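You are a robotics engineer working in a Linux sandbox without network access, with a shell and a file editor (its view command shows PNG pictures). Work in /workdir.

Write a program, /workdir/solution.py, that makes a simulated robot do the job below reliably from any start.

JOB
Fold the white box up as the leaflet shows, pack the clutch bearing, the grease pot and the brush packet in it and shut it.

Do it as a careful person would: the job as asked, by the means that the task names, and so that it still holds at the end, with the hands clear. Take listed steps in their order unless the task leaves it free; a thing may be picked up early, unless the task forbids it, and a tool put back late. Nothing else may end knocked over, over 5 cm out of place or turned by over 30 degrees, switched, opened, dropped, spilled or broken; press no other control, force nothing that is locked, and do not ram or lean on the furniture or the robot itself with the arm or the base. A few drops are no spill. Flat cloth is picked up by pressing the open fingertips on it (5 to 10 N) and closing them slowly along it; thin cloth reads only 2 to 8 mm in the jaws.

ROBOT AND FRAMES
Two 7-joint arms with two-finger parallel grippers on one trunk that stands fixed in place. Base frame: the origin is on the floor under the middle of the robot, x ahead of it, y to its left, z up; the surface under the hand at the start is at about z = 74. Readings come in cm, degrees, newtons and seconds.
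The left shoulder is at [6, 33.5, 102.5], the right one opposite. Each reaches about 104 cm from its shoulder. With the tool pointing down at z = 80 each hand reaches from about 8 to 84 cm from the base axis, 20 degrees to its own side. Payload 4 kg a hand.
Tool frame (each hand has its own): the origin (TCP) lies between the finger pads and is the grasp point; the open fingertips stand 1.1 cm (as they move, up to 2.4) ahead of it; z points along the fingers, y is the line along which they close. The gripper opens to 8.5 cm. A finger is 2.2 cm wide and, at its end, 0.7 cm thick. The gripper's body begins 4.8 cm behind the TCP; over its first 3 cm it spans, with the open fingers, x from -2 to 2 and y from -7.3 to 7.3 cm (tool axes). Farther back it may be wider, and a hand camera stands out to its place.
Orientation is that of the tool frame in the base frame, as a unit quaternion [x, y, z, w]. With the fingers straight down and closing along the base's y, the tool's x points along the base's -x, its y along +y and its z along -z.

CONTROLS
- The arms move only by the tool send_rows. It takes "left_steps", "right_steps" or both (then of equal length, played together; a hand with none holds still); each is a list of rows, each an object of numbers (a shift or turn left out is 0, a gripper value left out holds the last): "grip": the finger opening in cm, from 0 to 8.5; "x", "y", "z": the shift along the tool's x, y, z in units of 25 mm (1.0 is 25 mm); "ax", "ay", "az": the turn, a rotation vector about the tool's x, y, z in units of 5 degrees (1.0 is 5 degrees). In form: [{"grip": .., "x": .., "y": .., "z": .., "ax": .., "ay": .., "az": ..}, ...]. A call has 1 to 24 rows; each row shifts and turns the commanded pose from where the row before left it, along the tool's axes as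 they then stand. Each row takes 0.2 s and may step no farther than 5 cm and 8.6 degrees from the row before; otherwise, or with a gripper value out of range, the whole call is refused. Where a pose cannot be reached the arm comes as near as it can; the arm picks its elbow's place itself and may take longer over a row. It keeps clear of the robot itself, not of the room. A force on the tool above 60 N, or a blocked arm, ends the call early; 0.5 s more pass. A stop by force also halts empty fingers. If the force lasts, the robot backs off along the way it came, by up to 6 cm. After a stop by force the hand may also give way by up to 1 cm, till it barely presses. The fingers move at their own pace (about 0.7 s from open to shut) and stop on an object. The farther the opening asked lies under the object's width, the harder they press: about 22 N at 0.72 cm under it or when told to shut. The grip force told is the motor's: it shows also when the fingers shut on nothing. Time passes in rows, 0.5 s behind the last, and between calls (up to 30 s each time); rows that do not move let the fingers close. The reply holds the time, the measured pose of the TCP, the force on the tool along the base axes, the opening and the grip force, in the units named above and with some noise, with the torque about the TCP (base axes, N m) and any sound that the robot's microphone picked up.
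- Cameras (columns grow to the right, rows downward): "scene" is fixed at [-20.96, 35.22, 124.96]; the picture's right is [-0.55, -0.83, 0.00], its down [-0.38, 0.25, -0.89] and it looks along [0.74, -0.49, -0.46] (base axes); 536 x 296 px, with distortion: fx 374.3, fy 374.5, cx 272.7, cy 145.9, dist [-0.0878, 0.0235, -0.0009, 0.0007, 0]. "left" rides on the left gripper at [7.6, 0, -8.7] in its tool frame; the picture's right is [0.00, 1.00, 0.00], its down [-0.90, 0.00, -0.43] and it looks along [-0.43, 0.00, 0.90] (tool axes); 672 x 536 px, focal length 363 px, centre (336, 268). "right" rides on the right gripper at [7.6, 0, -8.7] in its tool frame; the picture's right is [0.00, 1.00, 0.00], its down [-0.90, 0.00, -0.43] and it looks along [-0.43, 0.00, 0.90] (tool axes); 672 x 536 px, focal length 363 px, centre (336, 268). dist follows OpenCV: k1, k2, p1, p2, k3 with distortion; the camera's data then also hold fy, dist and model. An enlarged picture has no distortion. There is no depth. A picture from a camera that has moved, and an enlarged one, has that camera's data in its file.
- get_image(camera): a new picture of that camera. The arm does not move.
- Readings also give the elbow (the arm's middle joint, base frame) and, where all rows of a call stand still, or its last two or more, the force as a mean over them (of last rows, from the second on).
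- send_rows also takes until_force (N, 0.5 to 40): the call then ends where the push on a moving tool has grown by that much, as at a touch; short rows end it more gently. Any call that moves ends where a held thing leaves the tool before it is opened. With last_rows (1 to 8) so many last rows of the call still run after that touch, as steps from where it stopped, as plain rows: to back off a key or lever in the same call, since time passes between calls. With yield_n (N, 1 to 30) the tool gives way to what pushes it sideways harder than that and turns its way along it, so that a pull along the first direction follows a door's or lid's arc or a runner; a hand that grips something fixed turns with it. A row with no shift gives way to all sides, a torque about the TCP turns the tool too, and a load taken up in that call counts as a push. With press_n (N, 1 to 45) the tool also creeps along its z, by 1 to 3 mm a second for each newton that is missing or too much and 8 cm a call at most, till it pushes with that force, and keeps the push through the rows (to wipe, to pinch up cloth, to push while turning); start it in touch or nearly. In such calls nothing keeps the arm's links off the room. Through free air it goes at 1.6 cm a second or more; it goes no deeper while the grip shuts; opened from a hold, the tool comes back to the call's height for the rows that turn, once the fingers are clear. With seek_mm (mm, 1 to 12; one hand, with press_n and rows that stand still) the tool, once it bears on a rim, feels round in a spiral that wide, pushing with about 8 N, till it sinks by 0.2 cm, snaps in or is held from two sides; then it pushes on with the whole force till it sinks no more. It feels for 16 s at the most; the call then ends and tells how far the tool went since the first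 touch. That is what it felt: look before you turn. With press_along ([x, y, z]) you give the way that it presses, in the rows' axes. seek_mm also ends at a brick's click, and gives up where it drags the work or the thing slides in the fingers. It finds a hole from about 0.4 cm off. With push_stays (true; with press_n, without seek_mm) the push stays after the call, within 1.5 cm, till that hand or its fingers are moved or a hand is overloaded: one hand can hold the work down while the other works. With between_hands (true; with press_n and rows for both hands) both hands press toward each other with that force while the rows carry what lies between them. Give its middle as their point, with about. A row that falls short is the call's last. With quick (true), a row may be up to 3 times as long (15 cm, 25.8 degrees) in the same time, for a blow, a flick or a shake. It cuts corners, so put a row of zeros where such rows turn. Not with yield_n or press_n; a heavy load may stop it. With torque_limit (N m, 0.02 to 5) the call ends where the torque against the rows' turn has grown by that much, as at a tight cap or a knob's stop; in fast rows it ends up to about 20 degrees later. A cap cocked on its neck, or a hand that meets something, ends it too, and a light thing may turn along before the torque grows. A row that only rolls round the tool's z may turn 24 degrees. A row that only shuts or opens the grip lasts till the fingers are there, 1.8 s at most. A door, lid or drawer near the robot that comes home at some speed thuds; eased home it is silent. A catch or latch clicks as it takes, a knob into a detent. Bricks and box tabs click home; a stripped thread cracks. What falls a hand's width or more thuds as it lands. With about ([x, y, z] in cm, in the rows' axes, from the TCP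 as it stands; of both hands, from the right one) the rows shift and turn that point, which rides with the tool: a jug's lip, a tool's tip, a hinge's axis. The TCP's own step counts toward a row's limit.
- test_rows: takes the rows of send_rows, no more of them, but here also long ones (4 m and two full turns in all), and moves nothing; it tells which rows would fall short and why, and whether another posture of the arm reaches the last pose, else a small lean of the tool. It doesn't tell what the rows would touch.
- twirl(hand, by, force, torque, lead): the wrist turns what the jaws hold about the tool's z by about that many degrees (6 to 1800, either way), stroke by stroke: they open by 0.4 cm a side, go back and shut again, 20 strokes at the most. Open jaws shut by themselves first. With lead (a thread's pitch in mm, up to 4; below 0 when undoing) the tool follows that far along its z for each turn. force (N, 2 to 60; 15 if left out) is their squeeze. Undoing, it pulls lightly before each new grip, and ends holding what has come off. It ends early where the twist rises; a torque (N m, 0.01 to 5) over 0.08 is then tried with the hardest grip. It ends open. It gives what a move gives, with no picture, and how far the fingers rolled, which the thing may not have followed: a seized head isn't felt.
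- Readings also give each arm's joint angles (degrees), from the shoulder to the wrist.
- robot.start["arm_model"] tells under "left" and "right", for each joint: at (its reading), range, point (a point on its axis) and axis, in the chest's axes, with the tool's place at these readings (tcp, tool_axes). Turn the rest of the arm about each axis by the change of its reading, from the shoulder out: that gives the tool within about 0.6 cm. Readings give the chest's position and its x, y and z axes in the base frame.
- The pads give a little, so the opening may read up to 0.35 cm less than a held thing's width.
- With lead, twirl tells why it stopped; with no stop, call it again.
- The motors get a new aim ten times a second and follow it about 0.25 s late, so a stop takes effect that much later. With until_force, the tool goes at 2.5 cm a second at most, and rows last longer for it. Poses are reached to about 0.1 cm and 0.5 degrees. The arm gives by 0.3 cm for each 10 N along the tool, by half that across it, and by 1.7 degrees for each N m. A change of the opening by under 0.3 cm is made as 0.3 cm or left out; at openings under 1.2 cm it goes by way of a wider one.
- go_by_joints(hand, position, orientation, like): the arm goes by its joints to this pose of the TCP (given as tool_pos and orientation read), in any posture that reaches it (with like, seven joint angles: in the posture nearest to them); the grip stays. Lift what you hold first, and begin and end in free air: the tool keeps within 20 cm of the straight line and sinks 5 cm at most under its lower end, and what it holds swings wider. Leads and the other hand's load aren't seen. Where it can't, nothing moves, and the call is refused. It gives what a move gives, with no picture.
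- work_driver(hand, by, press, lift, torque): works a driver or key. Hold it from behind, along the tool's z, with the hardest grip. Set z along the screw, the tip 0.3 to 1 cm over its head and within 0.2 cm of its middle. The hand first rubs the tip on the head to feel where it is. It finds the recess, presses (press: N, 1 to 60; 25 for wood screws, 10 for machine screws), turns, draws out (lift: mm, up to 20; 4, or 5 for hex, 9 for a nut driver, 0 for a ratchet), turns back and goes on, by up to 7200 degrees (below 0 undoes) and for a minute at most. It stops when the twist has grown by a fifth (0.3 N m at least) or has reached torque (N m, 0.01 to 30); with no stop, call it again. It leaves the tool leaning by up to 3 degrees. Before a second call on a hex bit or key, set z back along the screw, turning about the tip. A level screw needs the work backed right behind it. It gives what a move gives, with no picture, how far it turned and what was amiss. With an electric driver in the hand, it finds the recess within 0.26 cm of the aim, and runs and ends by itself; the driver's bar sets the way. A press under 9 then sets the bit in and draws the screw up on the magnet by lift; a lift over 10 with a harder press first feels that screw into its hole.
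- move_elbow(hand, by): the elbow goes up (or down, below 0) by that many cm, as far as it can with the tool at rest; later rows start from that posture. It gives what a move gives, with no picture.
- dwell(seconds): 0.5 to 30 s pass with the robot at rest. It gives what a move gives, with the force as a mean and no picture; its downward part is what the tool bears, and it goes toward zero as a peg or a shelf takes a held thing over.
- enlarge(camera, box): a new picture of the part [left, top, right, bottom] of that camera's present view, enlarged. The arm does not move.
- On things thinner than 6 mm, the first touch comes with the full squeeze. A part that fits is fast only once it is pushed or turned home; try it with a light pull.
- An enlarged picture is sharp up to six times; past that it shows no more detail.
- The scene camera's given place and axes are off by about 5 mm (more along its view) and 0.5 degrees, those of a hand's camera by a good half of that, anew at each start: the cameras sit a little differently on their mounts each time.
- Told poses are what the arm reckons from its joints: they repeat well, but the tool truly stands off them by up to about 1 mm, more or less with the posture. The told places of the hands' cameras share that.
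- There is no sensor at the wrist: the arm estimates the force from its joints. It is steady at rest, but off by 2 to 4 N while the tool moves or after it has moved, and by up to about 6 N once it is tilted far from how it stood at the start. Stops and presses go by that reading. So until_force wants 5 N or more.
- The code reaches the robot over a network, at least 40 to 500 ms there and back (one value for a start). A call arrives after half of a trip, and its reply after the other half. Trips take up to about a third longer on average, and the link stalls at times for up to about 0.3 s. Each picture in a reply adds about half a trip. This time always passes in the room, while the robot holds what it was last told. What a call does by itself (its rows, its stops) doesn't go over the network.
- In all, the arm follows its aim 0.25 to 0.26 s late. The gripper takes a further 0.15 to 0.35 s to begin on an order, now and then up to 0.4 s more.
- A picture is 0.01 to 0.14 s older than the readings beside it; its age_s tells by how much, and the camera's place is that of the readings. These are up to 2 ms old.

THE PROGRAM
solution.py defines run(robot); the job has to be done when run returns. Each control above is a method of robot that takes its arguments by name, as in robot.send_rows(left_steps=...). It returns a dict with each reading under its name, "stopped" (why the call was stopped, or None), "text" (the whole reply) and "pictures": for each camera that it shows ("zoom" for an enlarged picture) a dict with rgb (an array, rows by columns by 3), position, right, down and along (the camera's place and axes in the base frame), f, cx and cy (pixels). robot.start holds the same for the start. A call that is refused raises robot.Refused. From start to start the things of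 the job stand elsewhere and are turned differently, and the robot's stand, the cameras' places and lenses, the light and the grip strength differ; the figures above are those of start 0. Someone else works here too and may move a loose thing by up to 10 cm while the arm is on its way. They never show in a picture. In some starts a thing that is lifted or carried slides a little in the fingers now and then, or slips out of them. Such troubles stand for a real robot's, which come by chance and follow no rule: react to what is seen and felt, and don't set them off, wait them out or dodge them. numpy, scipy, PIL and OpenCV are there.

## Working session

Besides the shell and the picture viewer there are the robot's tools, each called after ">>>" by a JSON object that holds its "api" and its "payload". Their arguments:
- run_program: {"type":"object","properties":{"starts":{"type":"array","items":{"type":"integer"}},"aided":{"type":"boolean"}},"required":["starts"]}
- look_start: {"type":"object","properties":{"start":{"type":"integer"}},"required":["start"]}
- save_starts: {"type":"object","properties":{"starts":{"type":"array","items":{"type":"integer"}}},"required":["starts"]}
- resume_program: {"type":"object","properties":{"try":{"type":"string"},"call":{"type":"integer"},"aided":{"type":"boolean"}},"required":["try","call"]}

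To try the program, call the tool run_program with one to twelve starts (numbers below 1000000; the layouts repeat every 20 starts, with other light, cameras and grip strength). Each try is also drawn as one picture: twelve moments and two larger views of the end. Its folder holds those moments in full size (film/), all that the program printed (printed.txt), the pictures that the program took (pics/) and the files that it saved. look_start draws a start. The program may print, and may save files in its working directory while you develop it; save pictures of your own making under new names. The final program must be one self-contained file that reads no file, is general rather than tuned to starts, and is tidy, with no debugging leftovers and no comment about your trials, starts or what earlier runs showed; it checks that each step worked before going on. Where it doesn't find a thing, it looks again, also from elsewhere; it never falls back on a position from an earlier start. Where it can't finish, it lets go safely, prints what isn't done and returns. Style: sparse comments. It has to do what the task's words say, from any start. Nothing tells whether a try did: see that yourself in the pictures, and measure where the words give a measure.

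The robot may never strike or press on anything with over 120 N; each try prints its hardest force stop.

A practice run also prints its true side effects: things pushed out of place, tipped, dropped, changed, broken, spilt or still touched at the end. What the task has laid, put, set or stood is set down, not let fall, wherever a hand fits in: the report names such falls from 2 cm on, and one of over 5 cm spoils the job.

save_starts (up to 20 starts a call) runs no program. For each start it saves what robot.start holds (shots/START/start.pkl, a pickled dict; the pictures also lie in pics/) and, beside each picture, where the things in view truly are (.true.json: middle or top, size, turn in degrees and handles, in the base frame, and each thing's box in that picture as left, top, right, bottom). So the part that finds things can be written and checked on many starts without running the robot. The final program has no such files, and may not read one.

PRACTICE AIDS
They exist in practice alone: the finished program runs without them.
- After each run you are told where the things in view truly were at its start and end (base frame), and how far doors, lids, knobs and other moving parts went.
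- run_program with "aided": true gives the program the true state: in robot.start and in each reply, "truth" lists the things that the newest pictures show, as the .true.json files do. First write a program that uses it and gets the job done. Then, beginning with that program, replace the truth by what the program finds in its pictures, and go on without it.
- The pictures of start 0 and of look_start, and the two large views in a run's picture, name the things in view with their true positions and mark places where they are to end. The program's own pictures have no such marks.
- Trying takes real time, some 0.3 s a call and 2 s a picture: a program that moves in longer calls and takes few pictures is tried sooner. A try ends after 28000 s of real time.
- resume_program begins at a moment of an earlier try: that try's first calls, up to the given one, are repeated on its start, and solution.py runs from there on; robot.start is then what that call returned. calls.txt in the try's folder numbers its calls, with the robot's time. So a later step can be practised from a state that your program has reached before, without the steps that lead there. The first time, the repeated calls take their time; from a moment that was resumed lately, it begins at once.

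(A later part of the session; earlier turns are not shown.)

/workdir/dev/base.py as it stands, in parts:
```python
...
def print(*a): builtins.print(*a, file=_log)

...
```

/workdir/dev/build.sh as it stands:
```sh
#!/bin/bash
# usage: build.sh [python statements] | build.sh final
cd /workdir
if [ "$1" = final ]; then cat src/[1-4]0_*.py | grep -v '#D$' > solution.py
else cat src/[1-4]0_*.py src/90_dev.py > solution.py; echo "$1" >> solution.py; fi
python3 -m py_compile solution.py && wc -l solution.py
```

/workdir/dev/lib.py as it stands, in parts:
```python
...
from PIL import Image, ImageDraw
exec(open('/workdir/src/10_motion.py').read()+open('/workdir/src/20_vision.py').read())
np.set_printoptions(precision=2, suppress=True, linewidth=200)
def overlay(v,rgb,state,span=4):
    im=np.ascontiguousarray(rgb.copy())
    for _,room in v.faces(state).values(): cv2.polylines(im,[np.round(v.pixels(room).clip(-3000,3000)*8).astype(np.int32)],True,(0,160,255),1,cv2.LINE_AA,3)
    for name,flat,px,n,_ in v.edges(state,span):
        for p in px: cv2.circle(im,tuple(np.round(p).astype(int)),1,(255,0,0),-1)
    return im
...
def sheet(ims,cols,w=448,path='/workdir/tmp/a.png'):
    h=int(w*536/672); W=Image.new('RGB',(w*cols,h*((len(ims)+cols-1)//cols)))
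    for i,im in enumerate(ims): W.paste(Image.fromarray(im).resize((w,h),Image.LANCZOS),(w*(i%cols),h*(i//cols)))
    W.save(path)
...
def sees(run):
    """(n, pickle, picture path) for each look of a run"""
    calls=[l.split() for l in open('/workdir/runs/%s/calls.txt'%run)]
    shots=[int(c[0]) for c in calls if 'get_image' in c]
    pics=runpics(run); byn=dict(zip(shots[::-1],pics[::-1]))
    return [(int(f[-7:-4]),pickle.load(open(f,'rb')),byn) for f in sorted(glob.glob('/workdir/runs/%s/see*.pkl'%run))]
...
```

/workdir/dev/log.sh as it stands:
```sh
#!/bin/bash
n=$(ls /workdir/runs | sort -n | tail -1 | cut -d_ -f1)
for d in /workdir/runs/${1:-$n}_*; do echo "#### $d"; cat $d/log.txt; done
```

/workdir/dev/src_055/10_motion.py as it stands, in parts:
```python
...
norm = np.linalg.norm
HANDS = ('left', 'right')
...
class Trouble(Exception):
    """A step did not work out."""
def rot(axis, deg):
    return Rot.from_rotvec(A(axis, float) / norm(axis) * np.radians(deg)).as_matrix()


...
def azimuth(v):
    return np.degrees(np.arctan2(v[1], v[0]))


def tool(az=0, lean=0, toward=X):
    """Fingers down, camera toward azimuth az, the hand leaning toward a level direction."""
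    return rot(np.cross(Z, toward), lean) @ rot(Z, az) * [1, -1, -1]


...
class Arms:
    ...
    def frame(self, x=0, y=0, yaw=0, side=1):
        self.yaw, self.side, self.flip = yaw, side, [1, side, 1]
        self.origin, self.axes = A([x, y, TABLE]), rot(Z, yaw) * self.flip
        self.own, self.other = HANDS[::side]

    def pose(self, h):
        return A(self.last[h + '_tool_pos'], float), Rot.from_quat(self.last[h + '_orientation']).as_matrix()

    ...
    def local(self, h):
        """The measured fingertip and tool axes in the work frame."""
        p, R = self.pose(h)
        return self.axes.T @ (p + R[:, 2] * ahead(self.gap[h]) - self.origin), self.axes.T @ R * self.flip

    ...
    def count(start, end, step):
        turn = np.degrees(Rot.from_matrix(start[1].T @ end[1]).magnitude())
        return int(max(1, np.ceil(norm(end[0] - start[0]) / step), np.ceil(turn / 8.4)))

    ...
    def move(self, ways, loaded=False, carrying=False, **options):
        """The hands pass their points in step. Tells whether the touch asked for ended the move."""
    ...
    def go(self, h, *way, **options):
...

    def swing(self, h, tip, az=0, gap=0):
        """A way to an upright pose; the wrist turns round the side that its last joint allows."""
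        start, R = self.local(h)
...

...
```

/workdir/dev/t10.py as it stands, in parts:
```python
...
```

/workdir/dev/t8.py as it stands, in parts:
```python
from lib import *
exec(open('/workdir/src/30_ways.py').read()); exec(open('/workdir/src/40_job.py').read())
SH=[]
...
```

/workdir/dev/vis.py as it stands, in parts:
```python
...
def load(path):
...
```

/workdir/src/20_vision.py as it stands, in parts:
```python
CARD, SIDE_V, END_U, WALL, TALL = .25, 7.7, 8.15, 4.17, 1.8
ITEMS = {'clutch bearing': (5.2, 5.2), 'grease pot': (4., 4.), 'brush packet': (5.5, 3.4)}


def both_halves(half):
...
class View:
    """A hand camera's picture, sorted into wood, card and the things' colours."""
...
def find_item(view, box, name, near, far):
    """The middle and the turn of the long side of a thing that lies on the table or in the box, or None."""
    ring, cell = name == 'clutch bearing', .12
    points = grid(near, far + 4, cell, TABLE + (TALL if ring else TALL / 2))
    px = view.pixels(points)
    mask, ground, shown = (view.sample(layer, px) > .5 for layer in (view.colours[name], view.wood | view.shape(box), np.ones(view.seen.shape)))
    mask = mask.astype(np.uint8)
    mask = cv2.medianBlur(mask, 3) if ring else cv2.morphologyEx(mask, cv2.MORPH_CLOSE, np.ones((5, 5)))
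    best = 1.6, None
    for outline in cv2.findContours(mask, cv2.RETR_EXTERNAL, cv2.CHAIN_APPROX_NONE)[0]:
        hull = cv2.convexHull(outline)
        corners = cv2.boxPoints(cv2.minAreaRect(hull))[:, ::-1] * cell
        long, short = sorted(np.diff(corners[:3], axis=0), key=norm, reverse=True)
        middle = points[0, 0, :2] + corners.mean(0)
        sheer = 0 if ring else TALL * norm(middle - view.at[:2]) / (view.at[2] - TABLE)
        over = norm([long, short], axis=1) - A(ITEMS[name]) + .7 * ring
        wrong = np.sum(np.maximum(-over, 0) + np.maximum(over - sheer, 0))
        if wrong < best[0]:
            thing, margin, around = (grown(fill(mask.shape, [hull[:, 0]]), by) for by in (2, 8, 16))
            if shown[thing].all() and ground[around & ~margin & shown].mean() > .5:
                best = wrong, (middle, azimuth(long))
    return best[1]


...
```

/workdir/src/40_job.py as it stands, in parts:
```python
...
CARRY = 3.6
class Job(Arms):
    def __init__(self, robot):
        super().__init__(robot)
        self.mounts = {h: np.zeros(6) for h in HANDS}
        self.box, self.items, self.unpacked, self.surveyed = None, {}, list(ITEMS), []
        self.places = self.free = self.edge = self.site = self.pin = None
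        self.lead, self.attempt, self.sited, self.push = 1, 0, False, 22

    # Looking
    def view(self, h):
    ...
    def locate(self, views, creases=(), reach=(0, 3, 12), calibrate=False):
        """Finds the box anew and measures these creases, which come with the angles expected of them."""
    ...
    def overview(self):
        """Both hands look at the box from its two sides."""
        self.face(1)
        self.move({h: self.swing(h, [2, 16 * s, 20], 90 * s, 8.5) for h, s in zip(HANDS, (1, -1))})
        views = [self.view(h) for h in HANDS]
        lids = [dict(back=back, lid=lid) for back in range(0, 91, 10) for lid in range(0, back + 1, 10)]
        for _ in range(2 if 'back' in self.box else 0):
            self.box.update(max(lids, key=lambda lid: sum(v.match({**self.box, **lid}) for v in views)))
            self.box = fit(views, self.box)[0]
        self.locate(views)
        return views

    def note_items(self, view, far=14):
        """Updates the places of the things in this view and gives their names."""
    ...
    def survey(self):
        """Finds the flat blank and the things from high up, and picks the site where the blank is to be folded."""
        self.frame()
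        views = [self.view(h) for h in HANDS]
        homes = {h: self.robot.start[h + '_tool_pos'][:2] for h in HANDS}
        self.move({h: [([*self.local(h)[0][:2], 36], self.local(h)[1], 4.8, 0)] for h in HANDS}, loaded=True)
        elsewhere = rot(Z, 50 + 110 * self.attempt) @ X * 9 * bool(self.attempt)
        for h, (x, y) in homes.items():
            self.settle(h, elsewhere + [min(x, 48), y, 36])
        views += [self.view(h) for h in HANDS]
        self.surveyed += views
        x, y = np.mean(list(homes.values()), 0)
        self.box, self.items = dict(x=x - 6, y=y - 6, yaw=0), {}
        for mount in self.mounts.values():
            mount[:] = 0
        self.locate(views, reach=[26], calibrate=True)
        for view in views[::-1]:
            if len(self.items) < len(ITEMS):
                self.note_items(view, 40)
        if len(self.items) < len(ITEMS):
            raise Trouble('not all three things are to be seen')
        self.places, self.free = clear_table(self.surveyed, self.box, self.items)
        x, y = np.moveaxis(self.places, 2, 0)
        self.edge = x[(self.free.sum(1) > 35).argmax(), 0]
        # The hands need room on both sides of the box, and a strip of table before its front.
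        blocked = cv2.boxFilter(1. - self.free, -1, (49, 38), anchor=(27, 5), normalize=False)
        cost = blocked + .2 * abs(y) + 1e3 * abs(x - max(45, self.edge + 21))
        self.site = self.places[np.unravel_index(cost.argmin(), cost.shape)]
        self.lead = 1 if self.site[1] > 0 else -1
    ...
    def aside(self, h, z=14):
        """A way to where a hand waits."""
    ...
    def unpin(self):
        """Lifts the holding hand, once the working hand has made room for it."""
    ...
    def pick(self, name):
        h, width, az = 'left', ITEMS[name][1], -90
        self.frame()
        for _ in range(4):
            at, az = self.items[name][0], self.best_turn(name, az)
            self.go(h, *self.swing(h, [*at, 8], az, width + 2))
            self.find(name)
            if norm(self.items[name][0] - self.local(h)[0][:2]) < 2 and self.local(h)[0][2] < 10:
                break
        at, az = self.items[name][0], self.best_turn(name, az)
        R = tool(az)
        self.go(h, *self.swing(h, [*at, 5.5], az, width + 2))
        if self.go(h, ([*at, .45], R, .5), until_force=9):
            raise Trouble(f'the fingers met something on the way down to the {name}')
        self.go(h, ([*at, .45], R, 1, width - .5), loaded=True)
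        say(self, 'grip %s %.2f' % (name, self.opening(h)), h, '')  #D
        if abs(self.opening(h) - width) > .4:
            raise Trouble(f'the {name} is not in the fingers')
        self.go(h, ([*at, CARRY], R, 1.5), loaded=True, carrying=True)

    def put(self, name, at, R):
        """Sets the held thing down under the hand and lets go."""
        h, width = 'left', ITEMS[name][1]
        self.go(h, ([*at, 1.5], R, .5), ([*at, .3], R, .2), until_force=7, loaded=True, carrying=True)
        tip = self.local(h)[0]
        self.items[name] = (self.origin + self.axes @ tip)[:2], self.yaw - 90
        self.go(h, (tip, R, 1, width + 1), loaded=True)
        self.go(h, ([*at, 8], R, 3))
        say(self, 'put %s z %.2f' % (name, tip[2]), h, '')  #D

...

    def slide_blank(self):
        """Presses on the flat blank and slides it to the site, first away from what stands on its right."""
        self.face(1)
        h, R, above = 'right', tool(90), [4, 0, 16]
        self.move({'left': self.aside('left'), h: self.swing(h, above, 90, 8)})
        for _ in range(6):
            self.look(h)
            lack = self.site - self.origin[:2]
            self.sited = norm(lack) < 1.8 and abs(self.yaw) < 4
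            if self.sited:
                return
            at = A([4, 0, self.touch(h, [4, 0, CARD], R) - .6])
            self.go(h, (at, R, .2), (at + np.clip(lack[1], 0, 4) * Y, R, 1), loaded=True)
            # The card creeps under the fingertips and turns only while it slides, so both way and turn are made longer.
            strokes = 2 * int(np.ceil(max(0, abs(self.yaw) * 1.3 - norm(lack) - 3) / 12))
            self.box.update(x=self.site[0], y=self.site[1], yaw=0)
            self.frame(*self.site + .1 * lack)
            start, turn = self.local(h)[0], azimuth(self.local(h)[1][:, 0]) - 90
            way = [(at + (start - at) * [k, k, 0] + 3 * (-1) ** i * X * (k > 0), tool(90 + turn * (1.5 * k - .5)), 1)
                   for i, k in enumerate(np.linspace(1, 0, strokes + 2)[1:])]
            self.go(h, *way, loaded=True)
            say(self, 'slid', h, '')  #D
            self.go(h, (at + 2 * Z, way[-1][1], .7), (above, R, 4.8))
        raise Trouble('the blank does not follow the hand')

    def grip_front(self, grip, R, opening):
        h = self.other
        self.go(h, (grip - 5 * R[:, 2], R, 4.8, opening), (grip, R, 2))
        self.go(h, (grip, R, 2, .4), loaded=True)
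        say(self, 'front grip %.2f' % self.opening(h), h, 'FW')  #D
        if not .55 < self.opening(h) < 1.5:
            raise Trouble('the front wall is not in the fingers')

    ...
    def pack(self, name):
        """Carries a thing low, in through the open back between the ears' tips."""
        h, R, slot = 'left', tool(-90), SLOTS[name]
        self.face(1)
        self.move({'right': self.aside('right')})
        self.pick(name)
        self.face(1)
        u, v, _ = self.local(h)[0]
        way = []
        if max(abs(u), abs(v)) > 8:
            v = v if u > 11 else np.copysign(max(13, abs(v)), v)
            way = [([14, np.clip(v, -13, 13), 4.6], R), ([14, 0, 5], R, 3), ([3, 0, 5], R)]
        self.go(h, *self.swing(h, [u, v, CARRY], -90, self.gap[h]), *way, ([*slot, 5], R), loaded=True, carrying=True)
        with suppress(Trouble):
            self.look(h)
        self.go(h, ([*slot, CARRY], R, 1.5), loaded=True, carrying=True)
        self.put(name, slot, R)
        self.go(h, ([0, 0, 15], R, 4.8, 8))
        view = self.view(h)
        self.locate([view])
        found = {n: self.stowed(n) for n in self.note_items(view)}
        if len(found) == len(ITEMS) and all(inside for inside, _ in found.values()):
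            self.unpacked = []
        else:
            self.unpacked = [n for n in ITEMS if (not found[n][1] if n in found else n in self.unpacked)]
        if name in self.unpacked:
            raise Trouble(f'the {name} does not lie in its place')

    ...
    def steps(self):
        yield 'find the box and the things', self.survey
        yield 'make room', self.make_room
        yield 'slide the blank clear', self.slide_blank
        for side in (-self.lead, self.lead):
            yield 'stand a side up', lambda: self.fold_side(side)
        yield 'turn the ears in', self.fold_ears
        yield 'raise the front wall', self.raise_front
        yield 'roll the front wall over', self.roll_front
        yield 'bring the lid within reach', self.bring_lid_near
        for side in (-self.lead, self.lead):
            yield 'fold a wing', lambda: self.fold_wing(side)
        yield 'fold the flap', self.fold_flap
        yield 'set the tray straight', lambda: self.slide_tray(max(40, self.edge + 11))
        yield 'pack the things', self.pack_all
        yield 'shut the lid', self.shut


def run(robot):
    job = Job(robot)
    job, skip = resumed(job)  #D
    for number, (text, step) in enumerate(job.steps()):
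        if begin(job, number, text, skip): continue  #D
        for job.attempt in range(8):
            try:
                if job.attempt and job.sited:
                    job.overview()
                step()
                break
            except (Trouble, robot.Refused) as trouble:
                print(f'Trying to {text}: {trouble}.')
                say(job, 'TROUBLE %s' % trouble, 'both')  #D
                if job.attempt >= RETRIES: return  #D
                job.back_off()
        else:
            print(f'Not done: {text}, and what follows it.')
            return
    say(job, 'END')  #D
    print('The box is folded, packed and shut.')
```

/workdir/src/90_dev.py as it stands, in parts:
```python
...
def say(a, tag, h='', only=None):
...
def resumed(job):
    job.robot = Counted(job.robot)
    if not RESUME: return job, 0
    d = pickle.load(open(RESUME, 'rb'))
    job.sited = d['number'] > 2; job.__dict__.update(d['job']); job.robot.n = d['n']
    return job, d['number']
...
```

```bash
cd /workdir && python3 - <<'E'
p='src/40_job.py'; s=open(p).read()
def rep(a,b):
    global s
    assert s.count(a)==1,(a,s.count(a)); s=s.replace(a,b)
rep("""        views = [self.view(h) for h in HANDS]
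        homes =""","""        views = [self.view(h) for h in HANDS if not self.attempt]
        homes =""")
rep("rot(Z, 50 + 110 * self.attempt)","rot(Z, 110 * self.attempt - 90)")
rep("self.box, self.items = dict(x=x - 6, y=y - 6, yaw=0), {}","self.box, self.items, known = dict(x=x - 6, y=y - 6, yaw=0), {}, self.items")
rep("""                self.note_items(view, 40)
""","""                self.note_items(view, 40)
        self.items = {**known, **self.items}
""")
rep("self.locate(views, reach=[26], calibrate=True)","self.locate(views, reach=[32], calibrate=True)")
a=s.index("    def put(self"); b=s.index("    def slide_blank")
s=s[:a]+'''    def carry(self, name, *way, **options):
        try:
            self.go('left', *way, loaded=True, carrying=True, **options)
        finally:
            at, R = self.pose('left')
            self.items[name] = at[:2], azimuth(R[:, 0])

    def put(self, name, at):
        """Sets the held thing down and lets go."""
        h, R = 'left', tool(-90)
        self.carry(name, *self.swing(h, [*at, CARRY], -90, self.gap[h]))
        self.carry(name, ([*at, 1.5], R, .5), ([*at, .3], R, .2), until_force=7)
        say(self, 'put %s' % name, h, '')  #D
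        self.go(h, (self.local(h)[0], R, 1, ITEMS[name][1] + 1), loaded=True)
        self.go(h, ([*at, 8], R, 3))

    def set_aside(self, name):
        self.pick(name)
        x, y = np.moveaxis(self.places, 2, 0)
        lacks = [9.5 - distance_transform_edt(self.free), self.site[1] + 20 - y, max(33, self.edge + 8) - x]
        lacks += [8.5 - norm(self.places - self.items[n][0], axis=2) for n in ITEMS if n != name]
        cost = 20 * np.maximum(0, lacks).sum(0) + norm(self.places - self.items[name][0], axis=2)
        self.put(name, self.places[np.unravel_index(cost.argmin(), cost.shape)])

    def in_the_way(self, margin=19):
        return sorted((n for n in ITEMS if self.items[n][0][1] < self.site[1] + margin), key=lambda n: -self.items[n][0][1])

    def make_room(self):
        """Sets aside the things that lie where the box is to be folded."""
        self.frame()
        self.move({'right': self.aside('right', 30)})
        for _ in range(3):
            for name in self.in_the_way():
                self.set_aside(name)
            self.go('left', *self.swing('left', [*self.site + [0, 20], 24], -90, 8))
            self.note_items(self.view('left'))
            if not self.in_the_way(17):
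                return
        raise Trouble('a thing still lies in the way')

'''+s[b:]
rep("self.go(h, ([*at, CARRY], R, 1.5), loaded=True, carrying=True)","self.carry(name, ([*at, CARRY], R, 1.5))")
rep("""        self.go(h, *self.swing(h, [u, v, CARRY], -90, self.gap[h]), *way, ([*slot, 5], R), loaded=True, carrying=True)
""","""        self.carry(name, *self.swing(h, [u, v, CARRY], -90, self.gap[h]), *way, ([*slot, 5], R))
""")
rep("""        self.go(h, ([*slot, CARRY], R, 1.5), loaded=True, carrying=True)
        self.put(name, slot, R)
""","""        self.put(name, slot)
""")
rep('''    def grip_front(self''','''    def set_out(self):
        self.survey()
        self.make_room()
        self.slide_blank()

    def regain(self):
        """After a trouble: finds the box again and, while it is being folded, clears what has come too near it."""
        views = self.overview()
        if self.box.get('flap', 0) < 65:
            self.note_items(views[0])
            if self.in_the_way(18):
                self.make_room()

    def grip_front(self''')
rep("""        yield 'find the box and the things', self.survey
        yield 'make room', self.make_room
        yield 'slide the blank clear', self.slide_blank
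""","""        yield 'find the blank and make room round it', self.set_out
""")
rep("job.overview()","job.regain()")
open(p,'w').write(s)
E
sed -i "s/d\['number'\] > 2/d['number'] > 0/" src/90_dev.py
cat > dev/e7.py <<'E'
RETRIES, STOP, RESUME = 5, 99, None
_sb, _fe = Job.slide_blank, Job.fold_ears
def sb(self):
    if self.attempt == 0:
        _sb(self); self.sited = False; raise Trouble('injected after slide')
    if self.attempt == 1: raise Trouble('injected before slide')
    _sb(self)
def fe(self):
    if self.attempt == 0:
        self.unpin(); self.frame(); self.move({'right': self.aside('right', 30)})
        self.pick('grease pot'); self.put('grease pot', self.site + [0, 13.5]); self.items['grease pot'] = self.site + [0, 21], 0
        raise Trouble('injected pot near')
    _fe(self)
Job.slide_blank, Job.fold_ears = sb, fe
E
dev/build.sh "$(cat dev/e7.py)"
```

```text
1193 solution.py
```

>>> {"api": "run_program", "payload": {"starts": [406,712], "aided": true}}

```text
start 406: the program ran to its end; ended at 840 s after 377 calls; force stops 0; side effects: none; picture: runs/063_start406/film.png
truly, at the start (base frame, cm): white box middle [47.5, -25.3, 74.1], turned -83.0 degrees; clutch bearing middle [37.9, -0.4, 74.9], turned -84.0 degrees; white box inside top [47.6, -25.3, 74.3], turned -83.0 degrees; grease pot middle [47.3, -2.1, 74.9], turned 101.0 degrees; brush packet middle [56.1, 2.4, 74.9], turned -34.0 degrees; white box right side middle [48.7, -35.0, 74.1], turned to 0.0 degrees (shut 90.0, open 0.0); white box right back ear middle [58.8, -33.6, 74.1], turned to 0.0 degrees (shut 90.0, open 0.0); white box right front ear middle [38.3, -36.3, 74.1], turned to -0.0 degrees (shut 90.0, open 0.0); white box back wall middle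 [57.7, -24.0, 74.1], turned to -0.0 degrees (shut 90.0, open 0.0); box leaflet middle [68.4, -58.0, 87.3], turned -88.0 degrees; white box front wall middle [37.3, -26.6, 74.1], turned to -0.0 degrees (shut 90.0, open 0.0); white box right lid wing middle [68.7, -31.4, 74.1], turned to 0.0 degrees (shut 90.0, open 0.0); white box wall top middle [34.9, -26.9, 74.1], turned to 0.0 degrees (shut 90.0, open 0.0); white box inner wall middle [32.5, -27.2, 74.1], turned to 0.0 degrees (shut 90.0, open 0.0); red t-shirt middle [64.1, 33.0, 79.3], its own corners (two of the hem, then the upper outer ends) [[73.5, 30.2, 74.2], [68.7, 32.1, 74.1], [73.9, 41.1, 75.3], [71.9, 37.7, 74.4]], the middle of its top edge [61.6, 32.7, 83.3], 11% lying open; white box lid middle [67.3, -22.7, 74.1], turned to 0.0 degrees (shut 90.0, open 0.0)
truly, at the end (base frame, cm): white box left lid wing middle [39.5, 9.8, 76.6], turned to 87.3 degrees (shut 90.0, open 0.0); white box right lid wing middle [40.4, -4.7, 76.6], turned to 87.4 degrees (shut 90.0, open 0.0); white box left side middle [39.3, 10.2, 76.3], turned to 89.6 degrees (shut 90.0, open 0.0); white box right side middle [40.2, -5.1, 76.3], turned to 89.9 degrees (shut 90.0, open 0.0); white box lid middle [40.2, 2.5, 78.2], turned to 90.7 degrees (shut 90.0, open 0.0); white box back wall middle [47.9, 3.0, 76.3], turned to 90.6 degrees (shut 90.0, open 0.0); white box wall top middle [31.9, 2.0, 78.4], turned to 82.0 degrees (shut 90.0, open 0.0); white box lid flap middle [32.9, 2.1, 76.4], turned to 99.1 degrees (shut 90.0, open 0.0); white box inner wall middle [32.3, 2.1, 76.4], turned to 97.0 degrees (shut 90.0, open 0.0); white box front wall middle [31.6, 2.0, 76.3], turned to 89.4 degrees (shut 90.0, open 0.0);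 red t-shirt middle [64.1, 33.0, 79.3], its own corners (two of the hem, then the upper outer ends) [[73.5, 30.2, 74.2], [68.7, 32.1, 74.1], [73.9, 41.1, 75.3], [71.9, 37.7, 74.4]], the middle of its top edge [61.6, 32.7, 83.3], 11% lying open
truly, parts that move: white box right side turns from 90 (shut) to 0 (open) degrees: 0 at the start, 0 to 151.2 on the way, 89.9 at the end; white box right back ear turns from 90 (shut) to 0 (open) degrees: 0 at the start, -47.4 to 149.7 on the way, 90 at the end; white box right front ear turns from 90 (shut) to 0 (open) degrees: -0 at the start, -47.5 to 149.2 on the way, 89.5 at the end; white box back wall turns from 90 (shut) to 0 (open) degrees: -0 at the start, -0.3 to 90.6 on the way, 90.6 at the end; white box front wall turns from 90 (shut) to 0 (open) degrees: -0 at the start, -0 to 90.3 on the way, 89.4 at the end; white box right lid wing turns from 90 (shut) to 0 (open) degrees: 0 at the start, 0 to 95.7 on the way, 87.4 at the end; white box wall top turns from 90 (shut) to 0 (open) degrees: 0 at the start, 0 to 98.1 on the way, 82 at the end; white box inner wall turns from 90 (shut) to 0 (open) degrees: 0 at the start, 0 to 109.2 on the way, 97 at the end
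Trying to find the blank and make room round it: injected after slide.
Trying to find the blank and make room round it: the clutch bearing is not in the fingers.
Trying to turn the ears in: injected pot near.
The box is folded, packed and shut.

start 712: the program ran to its end; ended at 772 s after 364 calls; force stops 0; side effects: none; picture: runs/063_start712/film.png
truly, at the start (base frame, cm): white box middle [50.3, -3.6, 74.1], turned -108.0 degrees; clutch bearing middle [42.9, 15.4, 74.9], turned -118.0 degrees; white box inside top [50.4, -3.6, 74.3], turned -108.0 degrees; grease pot middle [50.7, 15.9, 74.9], turned 67.0 degrees; brush packet middle [58.0, 12.7, 74.9], turned 4.0 degrees; white box left front ear middle [43.2, 8.9, 74.1], turned to -0.0 degrees (shut 90.0, open 0.0); white box right side middle [47.3, -12.9, 74.1], turned to 0.0 degrees (shut 90.0, open 0.0); white box right front ear middle [37.4, -9.7, 74.1], turned to -0.0 degrees (shut 90.0, open 0.0); white box left side middle [53.2, 5.7, 74.1], turned to 0.0 degrees (shut 90.0, open 0.0); white box front wall middle [40.5, -0.5, 74.1], turned to -0.0 degrees (shut 90.0, open 0.0); white box right back ear middle [57.1, -15.9, 74.1], turned to 0.0 degrees (shut 90.0, open 0.0); white box wall top middle [38.2, 0.2, 74.1], turned to 0.0 degrees (shut 90.0, open 0.0); white box inner wall middle [35.9, 1.0, 74.1], turned to 0.0 degrees (shut 90.0, open 0.0); white box back wall middle [60.1, -6.7, 74.1], turned to -0.0 degrees (shut 90.0, open 0.0); red t-shirt middle [69.1, 48.0, 79.3], its own corners (two of the hem, then the upper outer ends) [[78.5, 45.2, 74.2], [73.7, 47.1, 74.1], [78.9, 56.1, 75.3], [76.9, 52.7, 74.4]], the middle of its top edge [66.6, 47.7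, 83.3], 11% lying open; white box left back ear middle [62.9, 2.6, 74.1], turned to 0.0 degrees (shut 90.0, open 0.0)
truly, at the end (base frame, cm): white box left lid wing middle [40.0, 12.4, 76.6], turned to 87.3 degrees (shut 90.0, open 0.0); white box right lid wing middle [40.4, -2.1, 76.6], turned to 87.4 degrees (shut 90.0, open 0.0); white box left side middle [39.8, 12.8, 76.3], turned to 89.3 degrees (shut 90.0, open 0.0); white box right side middle [40.2, -2.5, 76.3], turned to 89.8 degrees (shut 90.0, open 0.0); white box lid middle [40.4, 5.2, 78.2], turned to 90.8 degrees (shut 90.0, open 0.0); white box back wall middle [48.1, 5.4, 76.3], turned to 90.6 degrees (shut 90.0, open 0.0); white box wall top middle [32.1, 4.9, 78.4], turned to 81.1 degrees (shut 90.0, open 0.0); white box lid flap middle [33.1, 4.9, 76.3], turned to 97.2 degrees (shut 90.0, open 0.0); white box inner wall middle [32.5, 4.9, 76.4], turned to 97.8 degrees (shut 90.0, open 0.0); white box front wall middle [31.8, 4.9, 76.3], turned to 89.4 degrees (shut 90.0, open 0.0); red t-shirt middle [69.1, 48.0, 79.3], its own corners (two of the hem, then the upper outer ends) [[78.5, 45.2, 74.2], [73.7, 47.1, 74.1], [78.9, 56.1, 75.3], [76.9, 52.7, 74.4]], the middle of its top edge [66.6, 47.7, 83.3], 11% lying open
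truly, parts that move: white box left front ear turns from 90 (shut) to 0 (open) degrees: -0 at the start, -63.5 to 145 on the way, 89.5 at the end; white box right side turns from 90 (shut) to 0 (open) degrees: 0 at the start, 0 to 151.7 on the way, 89.8 at the end; white box right front ear turns from 90 (shut) to 0 (open) degrees: -0 at the start, -49.6 to 150.4 on the way, 89.5 at the end; white box left side turns from 90 (shut) to 0 (open) degrees: 0 at the start, 0 to 155.8 on the way, 89.3 at the end; white box front wall turns from 90 (shut) to 0 (open) degrees: -0 at the start, -0 to 90.6 on the way, 89.4 at the end; white box right back ear turns from 90 (shut) to 0 (open) degrees: 0 at the start, -49.6 to 150.7 on the way, 90 at the end; white box wall top turns from 90 (shut) to 0 (open) degrees: 0 at the start, 0 to 97.9 on the way, 81.1 at the end; white box inner wall turns from 90 (shut) to 0 (open) degrees: 0 at the start, 0 to 110.1 on the way, 97.8 at the end
Trying to find the blank and make room round it: the clutch bearing is not in the fingers.
Trying to find the blank and make room round it: injected before slide.
Trying to turn the ears in: injected pot near.
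The box is folded, packed and shut.
```

```bash
cd /workdir; sh dev/log.sh | grep -E "####|edge|TROUBLE|END|put |see.*\] \[|note" | cut -c1-130
```

```text
#### /workdir/runs/063_start406
21   see#7 far [-0.06  0.    0.18] sh 0.96  [-0.04 -0.08 -0.11 -0.01  0.07  0.03] [-0.25  0.06 -0.08 -0.07  0.11  0.27]
edge 24.440038097974643 site [45.44 -0.3 ] blocked 0.0
43 put brush packet L[51.4 19.6 0.5] F[1 2 4]  box[47.5 -25.3]7
63 put clutch bearing L[37.4 19.7 0.5] F[0 0 0]  box[47.5 -25.3]7
82 put grease pot L[45.5 24.6 0.6] F[0 2 5]  box[47.5 -25.3]7
108 TROUBLE injected after slide L[-14.2 23.1 14.0] F[1 -0 -1] R[3.4 4.0 15.9] F[-1 0 1]  box[0.0 0.1]0
128   see#60 far [-0.04 -0.2  -0.06] sh 0.95  [ 0.03  0.02 -0.13  0.09  0.18 -0.04] [-0.03  0.06 -0.03 -0.04  0.07  0.12]
edge 23.761849658743394 site [44.76  2.1 ] blocked 43.0
142 TROUBLE the clutch bearing is not in the fingers L[37.4 19.8 0.4] F[0 -0 -0] R[32.1 -19.9 30.1] F[-2 -2 1]  box[45.8 -1.7]-1
158   see#75 far [-0.05 -0.16 -0.06] sh 0.95  [ 0.06 -0.02 -0.07  0.03  0.14 -0.03] [-0.06  0.04  0.02 -0.02  0.06  0.08]
edge 23.75320978754756 site [44.75  2.14] blocked 43.0
178 put brush packet L[45.8 33.1 0.6] F[1 1 4]  box[45.8 -1.7]-1
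324 put grease pot L[44.8 15.7 0.5] F[1 1 4]  box[45.2 1.9]0
327 TROUBLE injected pot near L[44.8 15.7 8.1] F[-1 1 -2] R[32.1 -19.9 30.0] F[-2 0 0] LBE=-34 LFE=-34 LS=93 RFE=-24 RS=90 box[45.
360 put grease pot L[45.7 22.2 0.3] F[1 0 2]  box[45.2 1.9]0
699 put clutch bearing L[3.3 -0.1 0.7] F[1 0 -0]  box[0.0 -0.1]0
725 put grease pot L[-2.0 3.6 0.8] F[1 0 1]  box[0.1 -0.0]-0
752 put brush packet L[-2.2 -3.0 0.8] F[1 1 0]  box[0.1 -0.1]0
839 END  BW=91 LBE=90 LFE=90 LLW=87 LS=90 lid=91 RBE=90 RFE=90 RLW=87 RS=90 WT=82 box[-0.1 0.0]-0
#### /workdir/runs/063_start712
20   see#7 far [-0.   -0.07  0.43] sh 0.96  [-0.22 -0.26  0.37  0.28  0.14 -0.22] [ 0.15 -0.14  0.51  0.17  0.04  0.27]
edge 29.29615928035694 site [50.3   5.33] blocked 34.0
39 put grease pot L[50.4 25.3 0.5] F[1 2 4]  box[50.3 -3.6]-18
49 TROUBLE the clutch bearing is not in the fingers L[42.9 15.4 0.4] F[2 3 2] R[32.0 -16.6 30.0] F[0 -0 -2]  box[50.3 -3.6]-18
62   see#32 far [-0.09 -0.07  0.5 ] sh 0.97  [-0.17 -0.28  0.21  0.13  0.03 -0.28] [ 0.17 -0.04  0.46  0.15  0.1   0.22]
edge 29.208478623461076 site [50.21  5.33] blocked 9.0
81 put clutch bearing L[59.4 25.3 0.5] F[-1 3 5]  box[50.3 -3.6]-18
100 put brush packet L[68.4 25.3 0.5] F[-0 5 2]  box[50.3 -3.6]-18
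106 TROUBLE injected before slide L[50.4 25.3 24.0] F[-1 2 3] R[32.1 -16.8 29.9] F[2 0 -2]  box[50.3 -3.6]-18
118   see#62 far [-0.22 -0.12  0.48] sh 0.96  [-0.2  -0.11  0.03  0.11 -0.06 -0.22] [ 0.2  -0.07  0.36 -0.1   0.13  0.2 ]
edge 29.075418499660927 site [50.08  5.28] blocked 9.0
274 put grease pot L[50.0 18.7 0.4] F[-1 3 3]  box[50.0 5.6]-2
276 TROUBLE injected pot near L[50.0 18.7 8.0] F[1 3 -3] R[32.0 -16.6 29.8] F[1 -0 -0] LBE=-35 LFE=-35 LS=93 RBE=-26 RFE=-26 RS=90
310 put grease pot L[50.1 25.3 0.3] F[1 3 5]  box[50.0 5.6]-2
638 put clutch bearing L[3.2 -0.0 0.6] F[-0 4 3]  box[-0.1 -0.5]1
662 put grease pot L[-2.0 3.6 0.7] F[-2 2 0]  box[-0.2 -0.4]1
690 put brush packet L[-2.3 -3.0 0.8] F[-0 2 1]  box[-0.4 -0.4]1
771 END  BW=91 LBE=90 LFE=90 LLW=87 LS=89 lid=91 RBE=90 RFE=90 RLW=87 RS=90 WT=81 box[-0.0 0.2]1
```

```bash
cd /workdir && for s in 712 406; do sed -n '/== 10/,/== 12/p' runs/063_start$s/log.txt | cut -c1-110; done; cd dev; python3 - <<'E'
from lib import *
import re
S=sees('063_start712'); log=open('/workdir/runs/063_start712/log.txt').read(); seg=log[log.index('== 11'):log.index('== 12')]
ns=sorted({int(n) for n in re.findall(r'see#(\d+)',seg)})[:4]; ims=[]
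for n,d,byn in S:
    if n in ns:
        p=load(byn[n]); ims.append(overlay(View(p,d['mounts']['left']),p['rgb'],d['box']))
sheet(ims,4,420)
E
```

```text
== 10 set the tray straight, call 275, t 598
610 front grip 0.97 R[-7.8 0.0 1.4] F[-0 0 0] FW=90 box[0.0 -0.2]-0
616   see#284  [ 0.36 -0.33  0.12] sh 0.62  
== 11 pack the things, call 284, t 616
     items#287 bearing[0.03 0.22] pot[-0.46  0.46] packet[0.35 0.36]
628 grip clutch bearing 5.15 L[59.4 25.6 0.3] F[2 3 -1]  box[40.0 5.0]0
633   see#293  [ 0.11  0.53 -1.11] sh 0.58  
638 put clutch bearing L[3.2 -0.0 0.6] F[-0 4 3]  box[-0.1 -0.5]1
642   see#299  [ 0.4   0.14 -0.19] sh 0.86  
     items#299 bearing[0.12 0.28] pot[0.5  1.06]
     items#302 pot[0.03 0.44]
652 grip grease pot 3.92 L[50.2 25.3 0.5] F[0 3 0]  box[40.0 5.0]0
657   see#308  [ 0.24  0.37 -0.67] sh 0.66  
662 put grease pot L[-2.0 3.6 0.7] F[-2 2 0]  box[-0.2 -0.4]1
667   see#314  [ 0.4   0.17 -0.23] sh 0.84  
     items#314 bearing[0.18 0.28] pot[0.07 0.7 ]
     items#317 packet[0.05 0.36]
678 grip brush packet 3.35 L[68.5 25.5 0.5] F[1 3 3]  box[40.0 5.0]0
684   see#323  [ 0.36  0.37 -0.67] sh 0.80  
690 put brush packet L[-2.3 -3.0 0.8] F[-0 2 1]  box[-0.4 -0.4]1
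693   see#329  [ 0.39  0.17 -0.22] sh 0.82  
     items#329 bearing[0.18 0.28] pot[-0.05  0.76] packet[-0.06  0.3 ]
== 12 shut the lid, call 329, t 693
== 10 set the tray straight, call 288, t 656
669 front grip 0.97 R[-7.8 0.0 1.5] F[-1 -0 2] FW=90 box[0.1 0.1]-0
675   see#297  [0.12 0.   0.24] sh 0.72  
== 11 pack the things, call 297, t 675
     items#300 bearing[-0.11 -0.02] pot[0.09 0.11] packet[-0.    0.11]
688 grip clutch bearing 5.15 L[38.6 27.3 0.4] F[1 2 -2]  box[40.1 2.3]0
694   see#306  [-0.05  0.13 -0.02] sh 0.71  
699 put clutch bearing L[3.3 -0.1 0.7] F[1 0 -0]  box[0.0 -0.1]0
704   see#312  [-0.13  0.1  -0.27] sh 0.83  
     items#312 bearing[-0.05  0.1 ] pot[-0.27  0.41] packet[-0.06 -0.61]
     items#315 pot[-0.09  0.35] packet[-0.12  0.11]
714 grip grease pot 3.96 L[45.6 22.2 0.5] F[1 -0 0]  box[40.1 2.3]0
720   see#321  [-0.07  0.05  0.12] sh 0.82  
725 put grease pot L[-2.0 3.6 0.8] F[1 0 1]  box[0.1 -0.0]-0
729   see#327  [-0.14  0.08 -0.31] sh 0.82  
     items#327 bearing[-0.05  0.1 ] pot[-0.17  0.28] packet[-0.06 -0.73]
     items#330 packet[-0.06  0.11]
740 grip brush packet 3.35 L[45.7 33.2 0.5] F[1 0 2]  box[40.1 2.3]0
746   see#336  [-0.07  0.08 -0.  ] sh 0.52  
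746   see#336 far [-0.07  0.08 -0.  ] sh 0.52  
746   see#336 far [-0.07  0.08 -0.  ] sh 0.52  
752 put brush packet L[-2.2 -3.0 0.8] F[1 1 0]  box[0.1 -0.1]0
756   see#342  [-0.11  0.09 -0.27] sh 0.83  
     items#342 bearing[-0.05  0.1 ] pot[-0.11  0.46] packet[-0.25  0.18]
== 12 shut the lid, call 342, t 756
```

View /workdir/tmp/a.png

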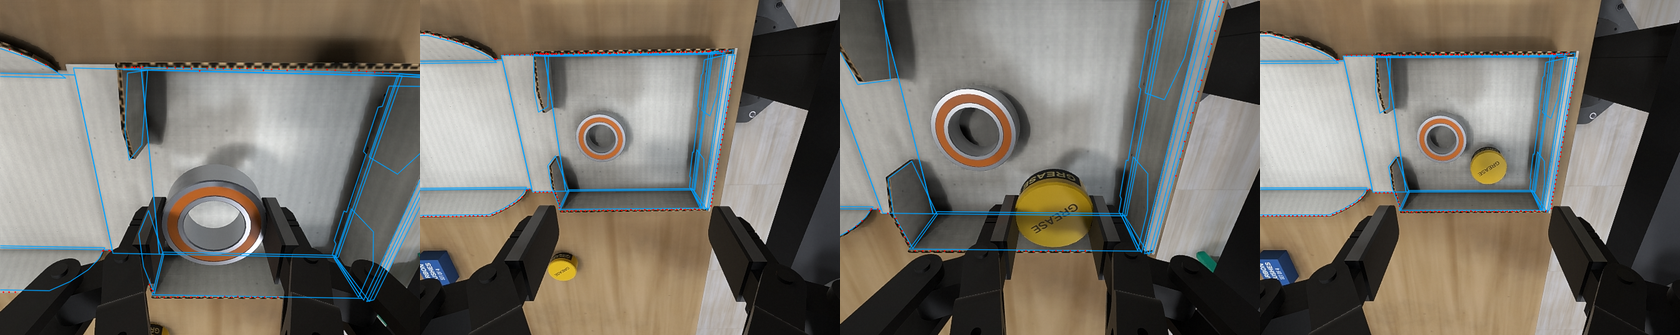

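```bash
cd /workdir && python3 - <<'E'
p='src/40_job.py'; s=open(p).read()
def rep(a,b):
    global s
    assert s.count(a)==1,(a,s.count(a)); s=s.replace(a,b)
rep("""        for mount in self.mounts.values():
            mount[:] = 0
        self.locate(views, reach=[32], calibrate=True)
""","""        for mount in self.mounts.values():
            mount *= self.calibrated
        self.locate(views, reach=[32], calibrate=not self.calibrated)
        self.calibrated = True
""")
rep("""        self.lead, self.attempt, self.sited, self.push = 1, 0, False, 22
""","""        self.calibrated = self.sited = False
        self.lead, self.attempt, self.push = 1, 0, 22
""")
open(p,'w').write(s)
p='src/20_vision.py'; s=open(p).read()
rep("'brush packet': (5.5, 3.4)}\n","'brush packet': (5.5, 3.4)}\nCOLOUR_HEIGHTS = {'clutch bearing': 1.8, 'grease pot': 1.4, 'brush packet': 1.1}\n")
rep("TABLE + (TALL if ring else TALL / 2)","TABLE + COLOUR_HEIGHTS[name]")
open(p,'w').write(s)
E
cd dev; cat > t15.py <<'E'
from lib import *
E={k:[] for k in ITEMS}
for run in sys.argv[1:]:
    S=sees(run); m=S[0][1]['mounts']['left']
    for n,d,byn in S:
        if n not in byn or 'left' not in byn[n] or d['box'].get('flap',0)<65 or 'back' in d['box']: continue
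        v=View(load(byn[n]),m)
        for k in ITEMS:
            if k in d['truth'] and d['truth'][k]['centre'][2]<75.5:
                t=d['truth'][k]['centre'][:2]; f=find_item(v,d['box'],k,t,6)
                if f and norm(t-v.at[:2])<14: E[k].append(f[0]-t)
for k in E: print(k,len(E[k]),np.mean(E[k],0),np.abs(E[k]).max(0))
E
python3 t15.py 063_start712 063_start406 061_start814 061_start30 061_start1225 057_start916 057_start203; python3 t8.py 2>&1 | head -0; sed -i 's/reach=\[26\]/reach=[32]/' t8.py t9.py; python3 t8.py | cut -c1-34 | paste - - ; python3 t10.py | cut -c1-24,55-
```

```text
clutch bearing 25 [0.12 0.09] [0.78 0.24]
grease pot 14 [-0.   0.2] [0.14 0.3 ]
brush packet 7 [-0.09  0.16] [0.15 0.24]
9100 [0.24 0.1  0.09] 0.99 -/- -/-	9201 [-0.07 -0.22  0.34] 0.96 0.1/
9302 [0.16 0.21 0.54] 1.00 -/- -/0	9403 [-0.   -0.07  0.04] 0.91 0.3/
9504 [ 0.14  0.1  -0.3 ] 0.96 -/- 	9605 [ 0.25 -0.02 -0.35] 0.94 0.2/
9706 [ 0.13 -0.22  0.41] 0.93 -/- 	9807 [ 0.07 -0.03 -0.18] 0.95 -/- 
9908 [ 0.22  0.14 -0.08] 0.89 -/- 	10009 [-0.08  0.06  0.17] 0.95 -/-
20110 [0.36 0.03 0.16] 0.95 0.4/- 	30211 [-0.12  0.11  0.14] 0.96 -/-
40312 [0.23 0.06 0.73] 0.93 0.2/- 	50413 [ 0.19  0.05 -0.16] 1.00 -/-
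60514 [ 0.17 -0.09  0.31] 0.99 0.2	70615 [0.03 0.24 0.22] 0.92 0.3/- 
80716 [ 0.17  0.02 -0.07] 0.93 0.4	90817 [-0.16 -0.13 -0.1 ] 0.85 -/0
100918 [ 0.11 -0.05  0.43] 0.95 -/	999999 [0.28 0.29 0.08] 0.85 -/- 0
055_start1018 edge 19.5 array([45.47,  5.9 ]), 0)]
055_start102 edge 28.9 [array([49.87, 11.67]), 64)]
055_start1121 edge 24.5 array([45.45, -0.48]), 0)]
055_start1225 edge 29.3 (array([50.33,  9.94]), 29)]
055_start203 edge 18.8 [rray([44.82,  0.17]), 0)]
055_start304 edge 23.9 [array([44.92,  0.07]), 45)]
055_start406 edge 24.4 [rray([45.44, -0.3 ]), 0)]
055_start508 edge 19.1 [rray([45.11,  2.03]), 0)]
055_start610 edge 18.8 [rray([44.83, -0.14]), 0)]
055_start712 edge 29.3 [array([50.3 ,  5.35]), 34)]
055_start814 edge 24.1 [rray([45.15, 12.07]), 0)]
055_start916 edge 19.0 [rray([45.05,  0.09]), 3)]
056_start1225 edge 29.3 (array([50.33,  9.93]), 29)]
056_start203 edge 18.8 [rray([44.82,  0.16]), 0)]
056_start814 edge 24.1 [rray([45.15, 12.07]), 0)]
056_start916 edge 19.0 [rray([45.04,  0.1 ]), 3)]
057_start203 edge 18.8 [rray([44.82,  0.16]), 0)]
057_start814 edge 24.1 [rray([45.15, 12.07]), 0)]
057_start916 edge 19.0 [rray([45.04,  0.09]), 3)]
058_start814 edge 26.7 [(array([47.68, 15.83]), 452)]
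059_start814 edge 24.7 [(array([45.74, 10.55]), 263)]
060_start814 edge 24.7 [(array([45.73, 10.56]), 262)]
061_start102 edge 28.9 [array([49.88, 11.67]), 64)]
061_start1225 edge 29.3 (array([50.33,  9.94]), 29)]
061_start30 edge 18.9 [(ray([44.85, -0.09]), 0)]
061_start814 edge 24.1 [rray([45.15, 12.07]), 0)]Traceback (most recent call last):
  File "/workdir/dev/t10.py", line 7, in <module>
    with contextlib.redirect_stdout(io.StringIO()): j,views,pics=survey(run,names)
                                                                 ~~~~~~^^^^^^^^^^^
  File "/workdir/dev/t9.py", line 10, in survey
    j.locate(views,reach=[32],calibrate=True)
    ~~~~~~~~^^^^^^^^^^^^^^^^^^^^^^^^^^^^^^^^^
  File "<string>", line 94, in locate
lib.Trouble: the box is not to be seen
```

```bash
cd /workdir/dev && sed -i 's/E\[k\].append(f\[0\]-t)/E[k].append(f[0]-t); norm(f[0]-t)>.42 and (print(run,n,k,f[0]-t),I.extend([load(byn[n])["rgb"],classes(v)]))/; s/^E={k/I=[]; E={k/' t15.py && echo "sheet(I[:4],4,420)" >> t15.py && python3 t15.py 063_start712 063_start406 061_start814 061_start30 061_start1225 057_start916 057_start203
```

```text
063_start712 323 clutch bearing [ 0.75 -0.18]
063_start406 336 clutch bearing [ 0.78 -0.19]
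clutch bearing 25 [0.12 0.09] [0.78 0.24]
grease pot 14 [-0.   0.2] [0.14 0.3 ]
brush packet 7 [-0.09  0.16] [0.15 0.24]
```

View /workdir/tmp/a.png

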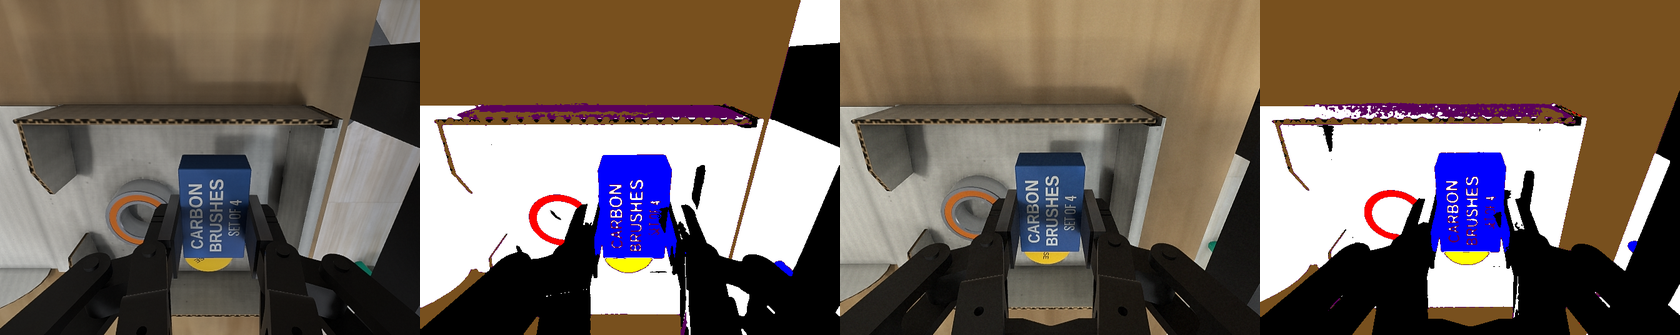

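```bash
cd /workdir && cat dev/build.sh && dev/build.sh final && wc solution.py && python3 -c "import ast;ast.parse(open('solution.py').read())" && grep -n "#" solution.py | head -80
```

```text
#!/bin/bash
# usage: build.sh [python statements] | build.sh final
cd /workdir
if [ "$1" = final ]; then cat src/[1-4]0_*.py | grep -v '#D$' > solution.py
else cat src/[1-4]0_*.py src/90_dev.py > solution.py; echo "$1" >> solution.py; fi
python3 -m py_compile solution.py && wc -l solution.py
1089 solution.py
 1089  7427 54711 solution.py
138:            # Card that slides over the pads is no lost load: go on from there.
196:# The blank as the leaflet draws it, in cm from the middle of its floor: u toward the lid, v to the left.
197:# Each panel: the panel it hangs on, a point of its crease, the way it lies from there, its outline.
246:        # A standing wall is dim and takes on much of the table's colour.
402:# Fingertip poses in the box's frame: x toward the lid, y toward the own hand, z up from the table.
469:    # Looking
545:        # The hands need room on both sides of the box, and a strip of table before its front.
551:    # Small moves
613:    # Carrying
711:            # The card creeps under the fingertips and turns only while it slides, so both way and turn are made longer.
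760:    # Folding
877:            # An inner wall that is bent already lies too flat to push on; the near finger raises the front wall instead.
947:    # Packing and shutting
```

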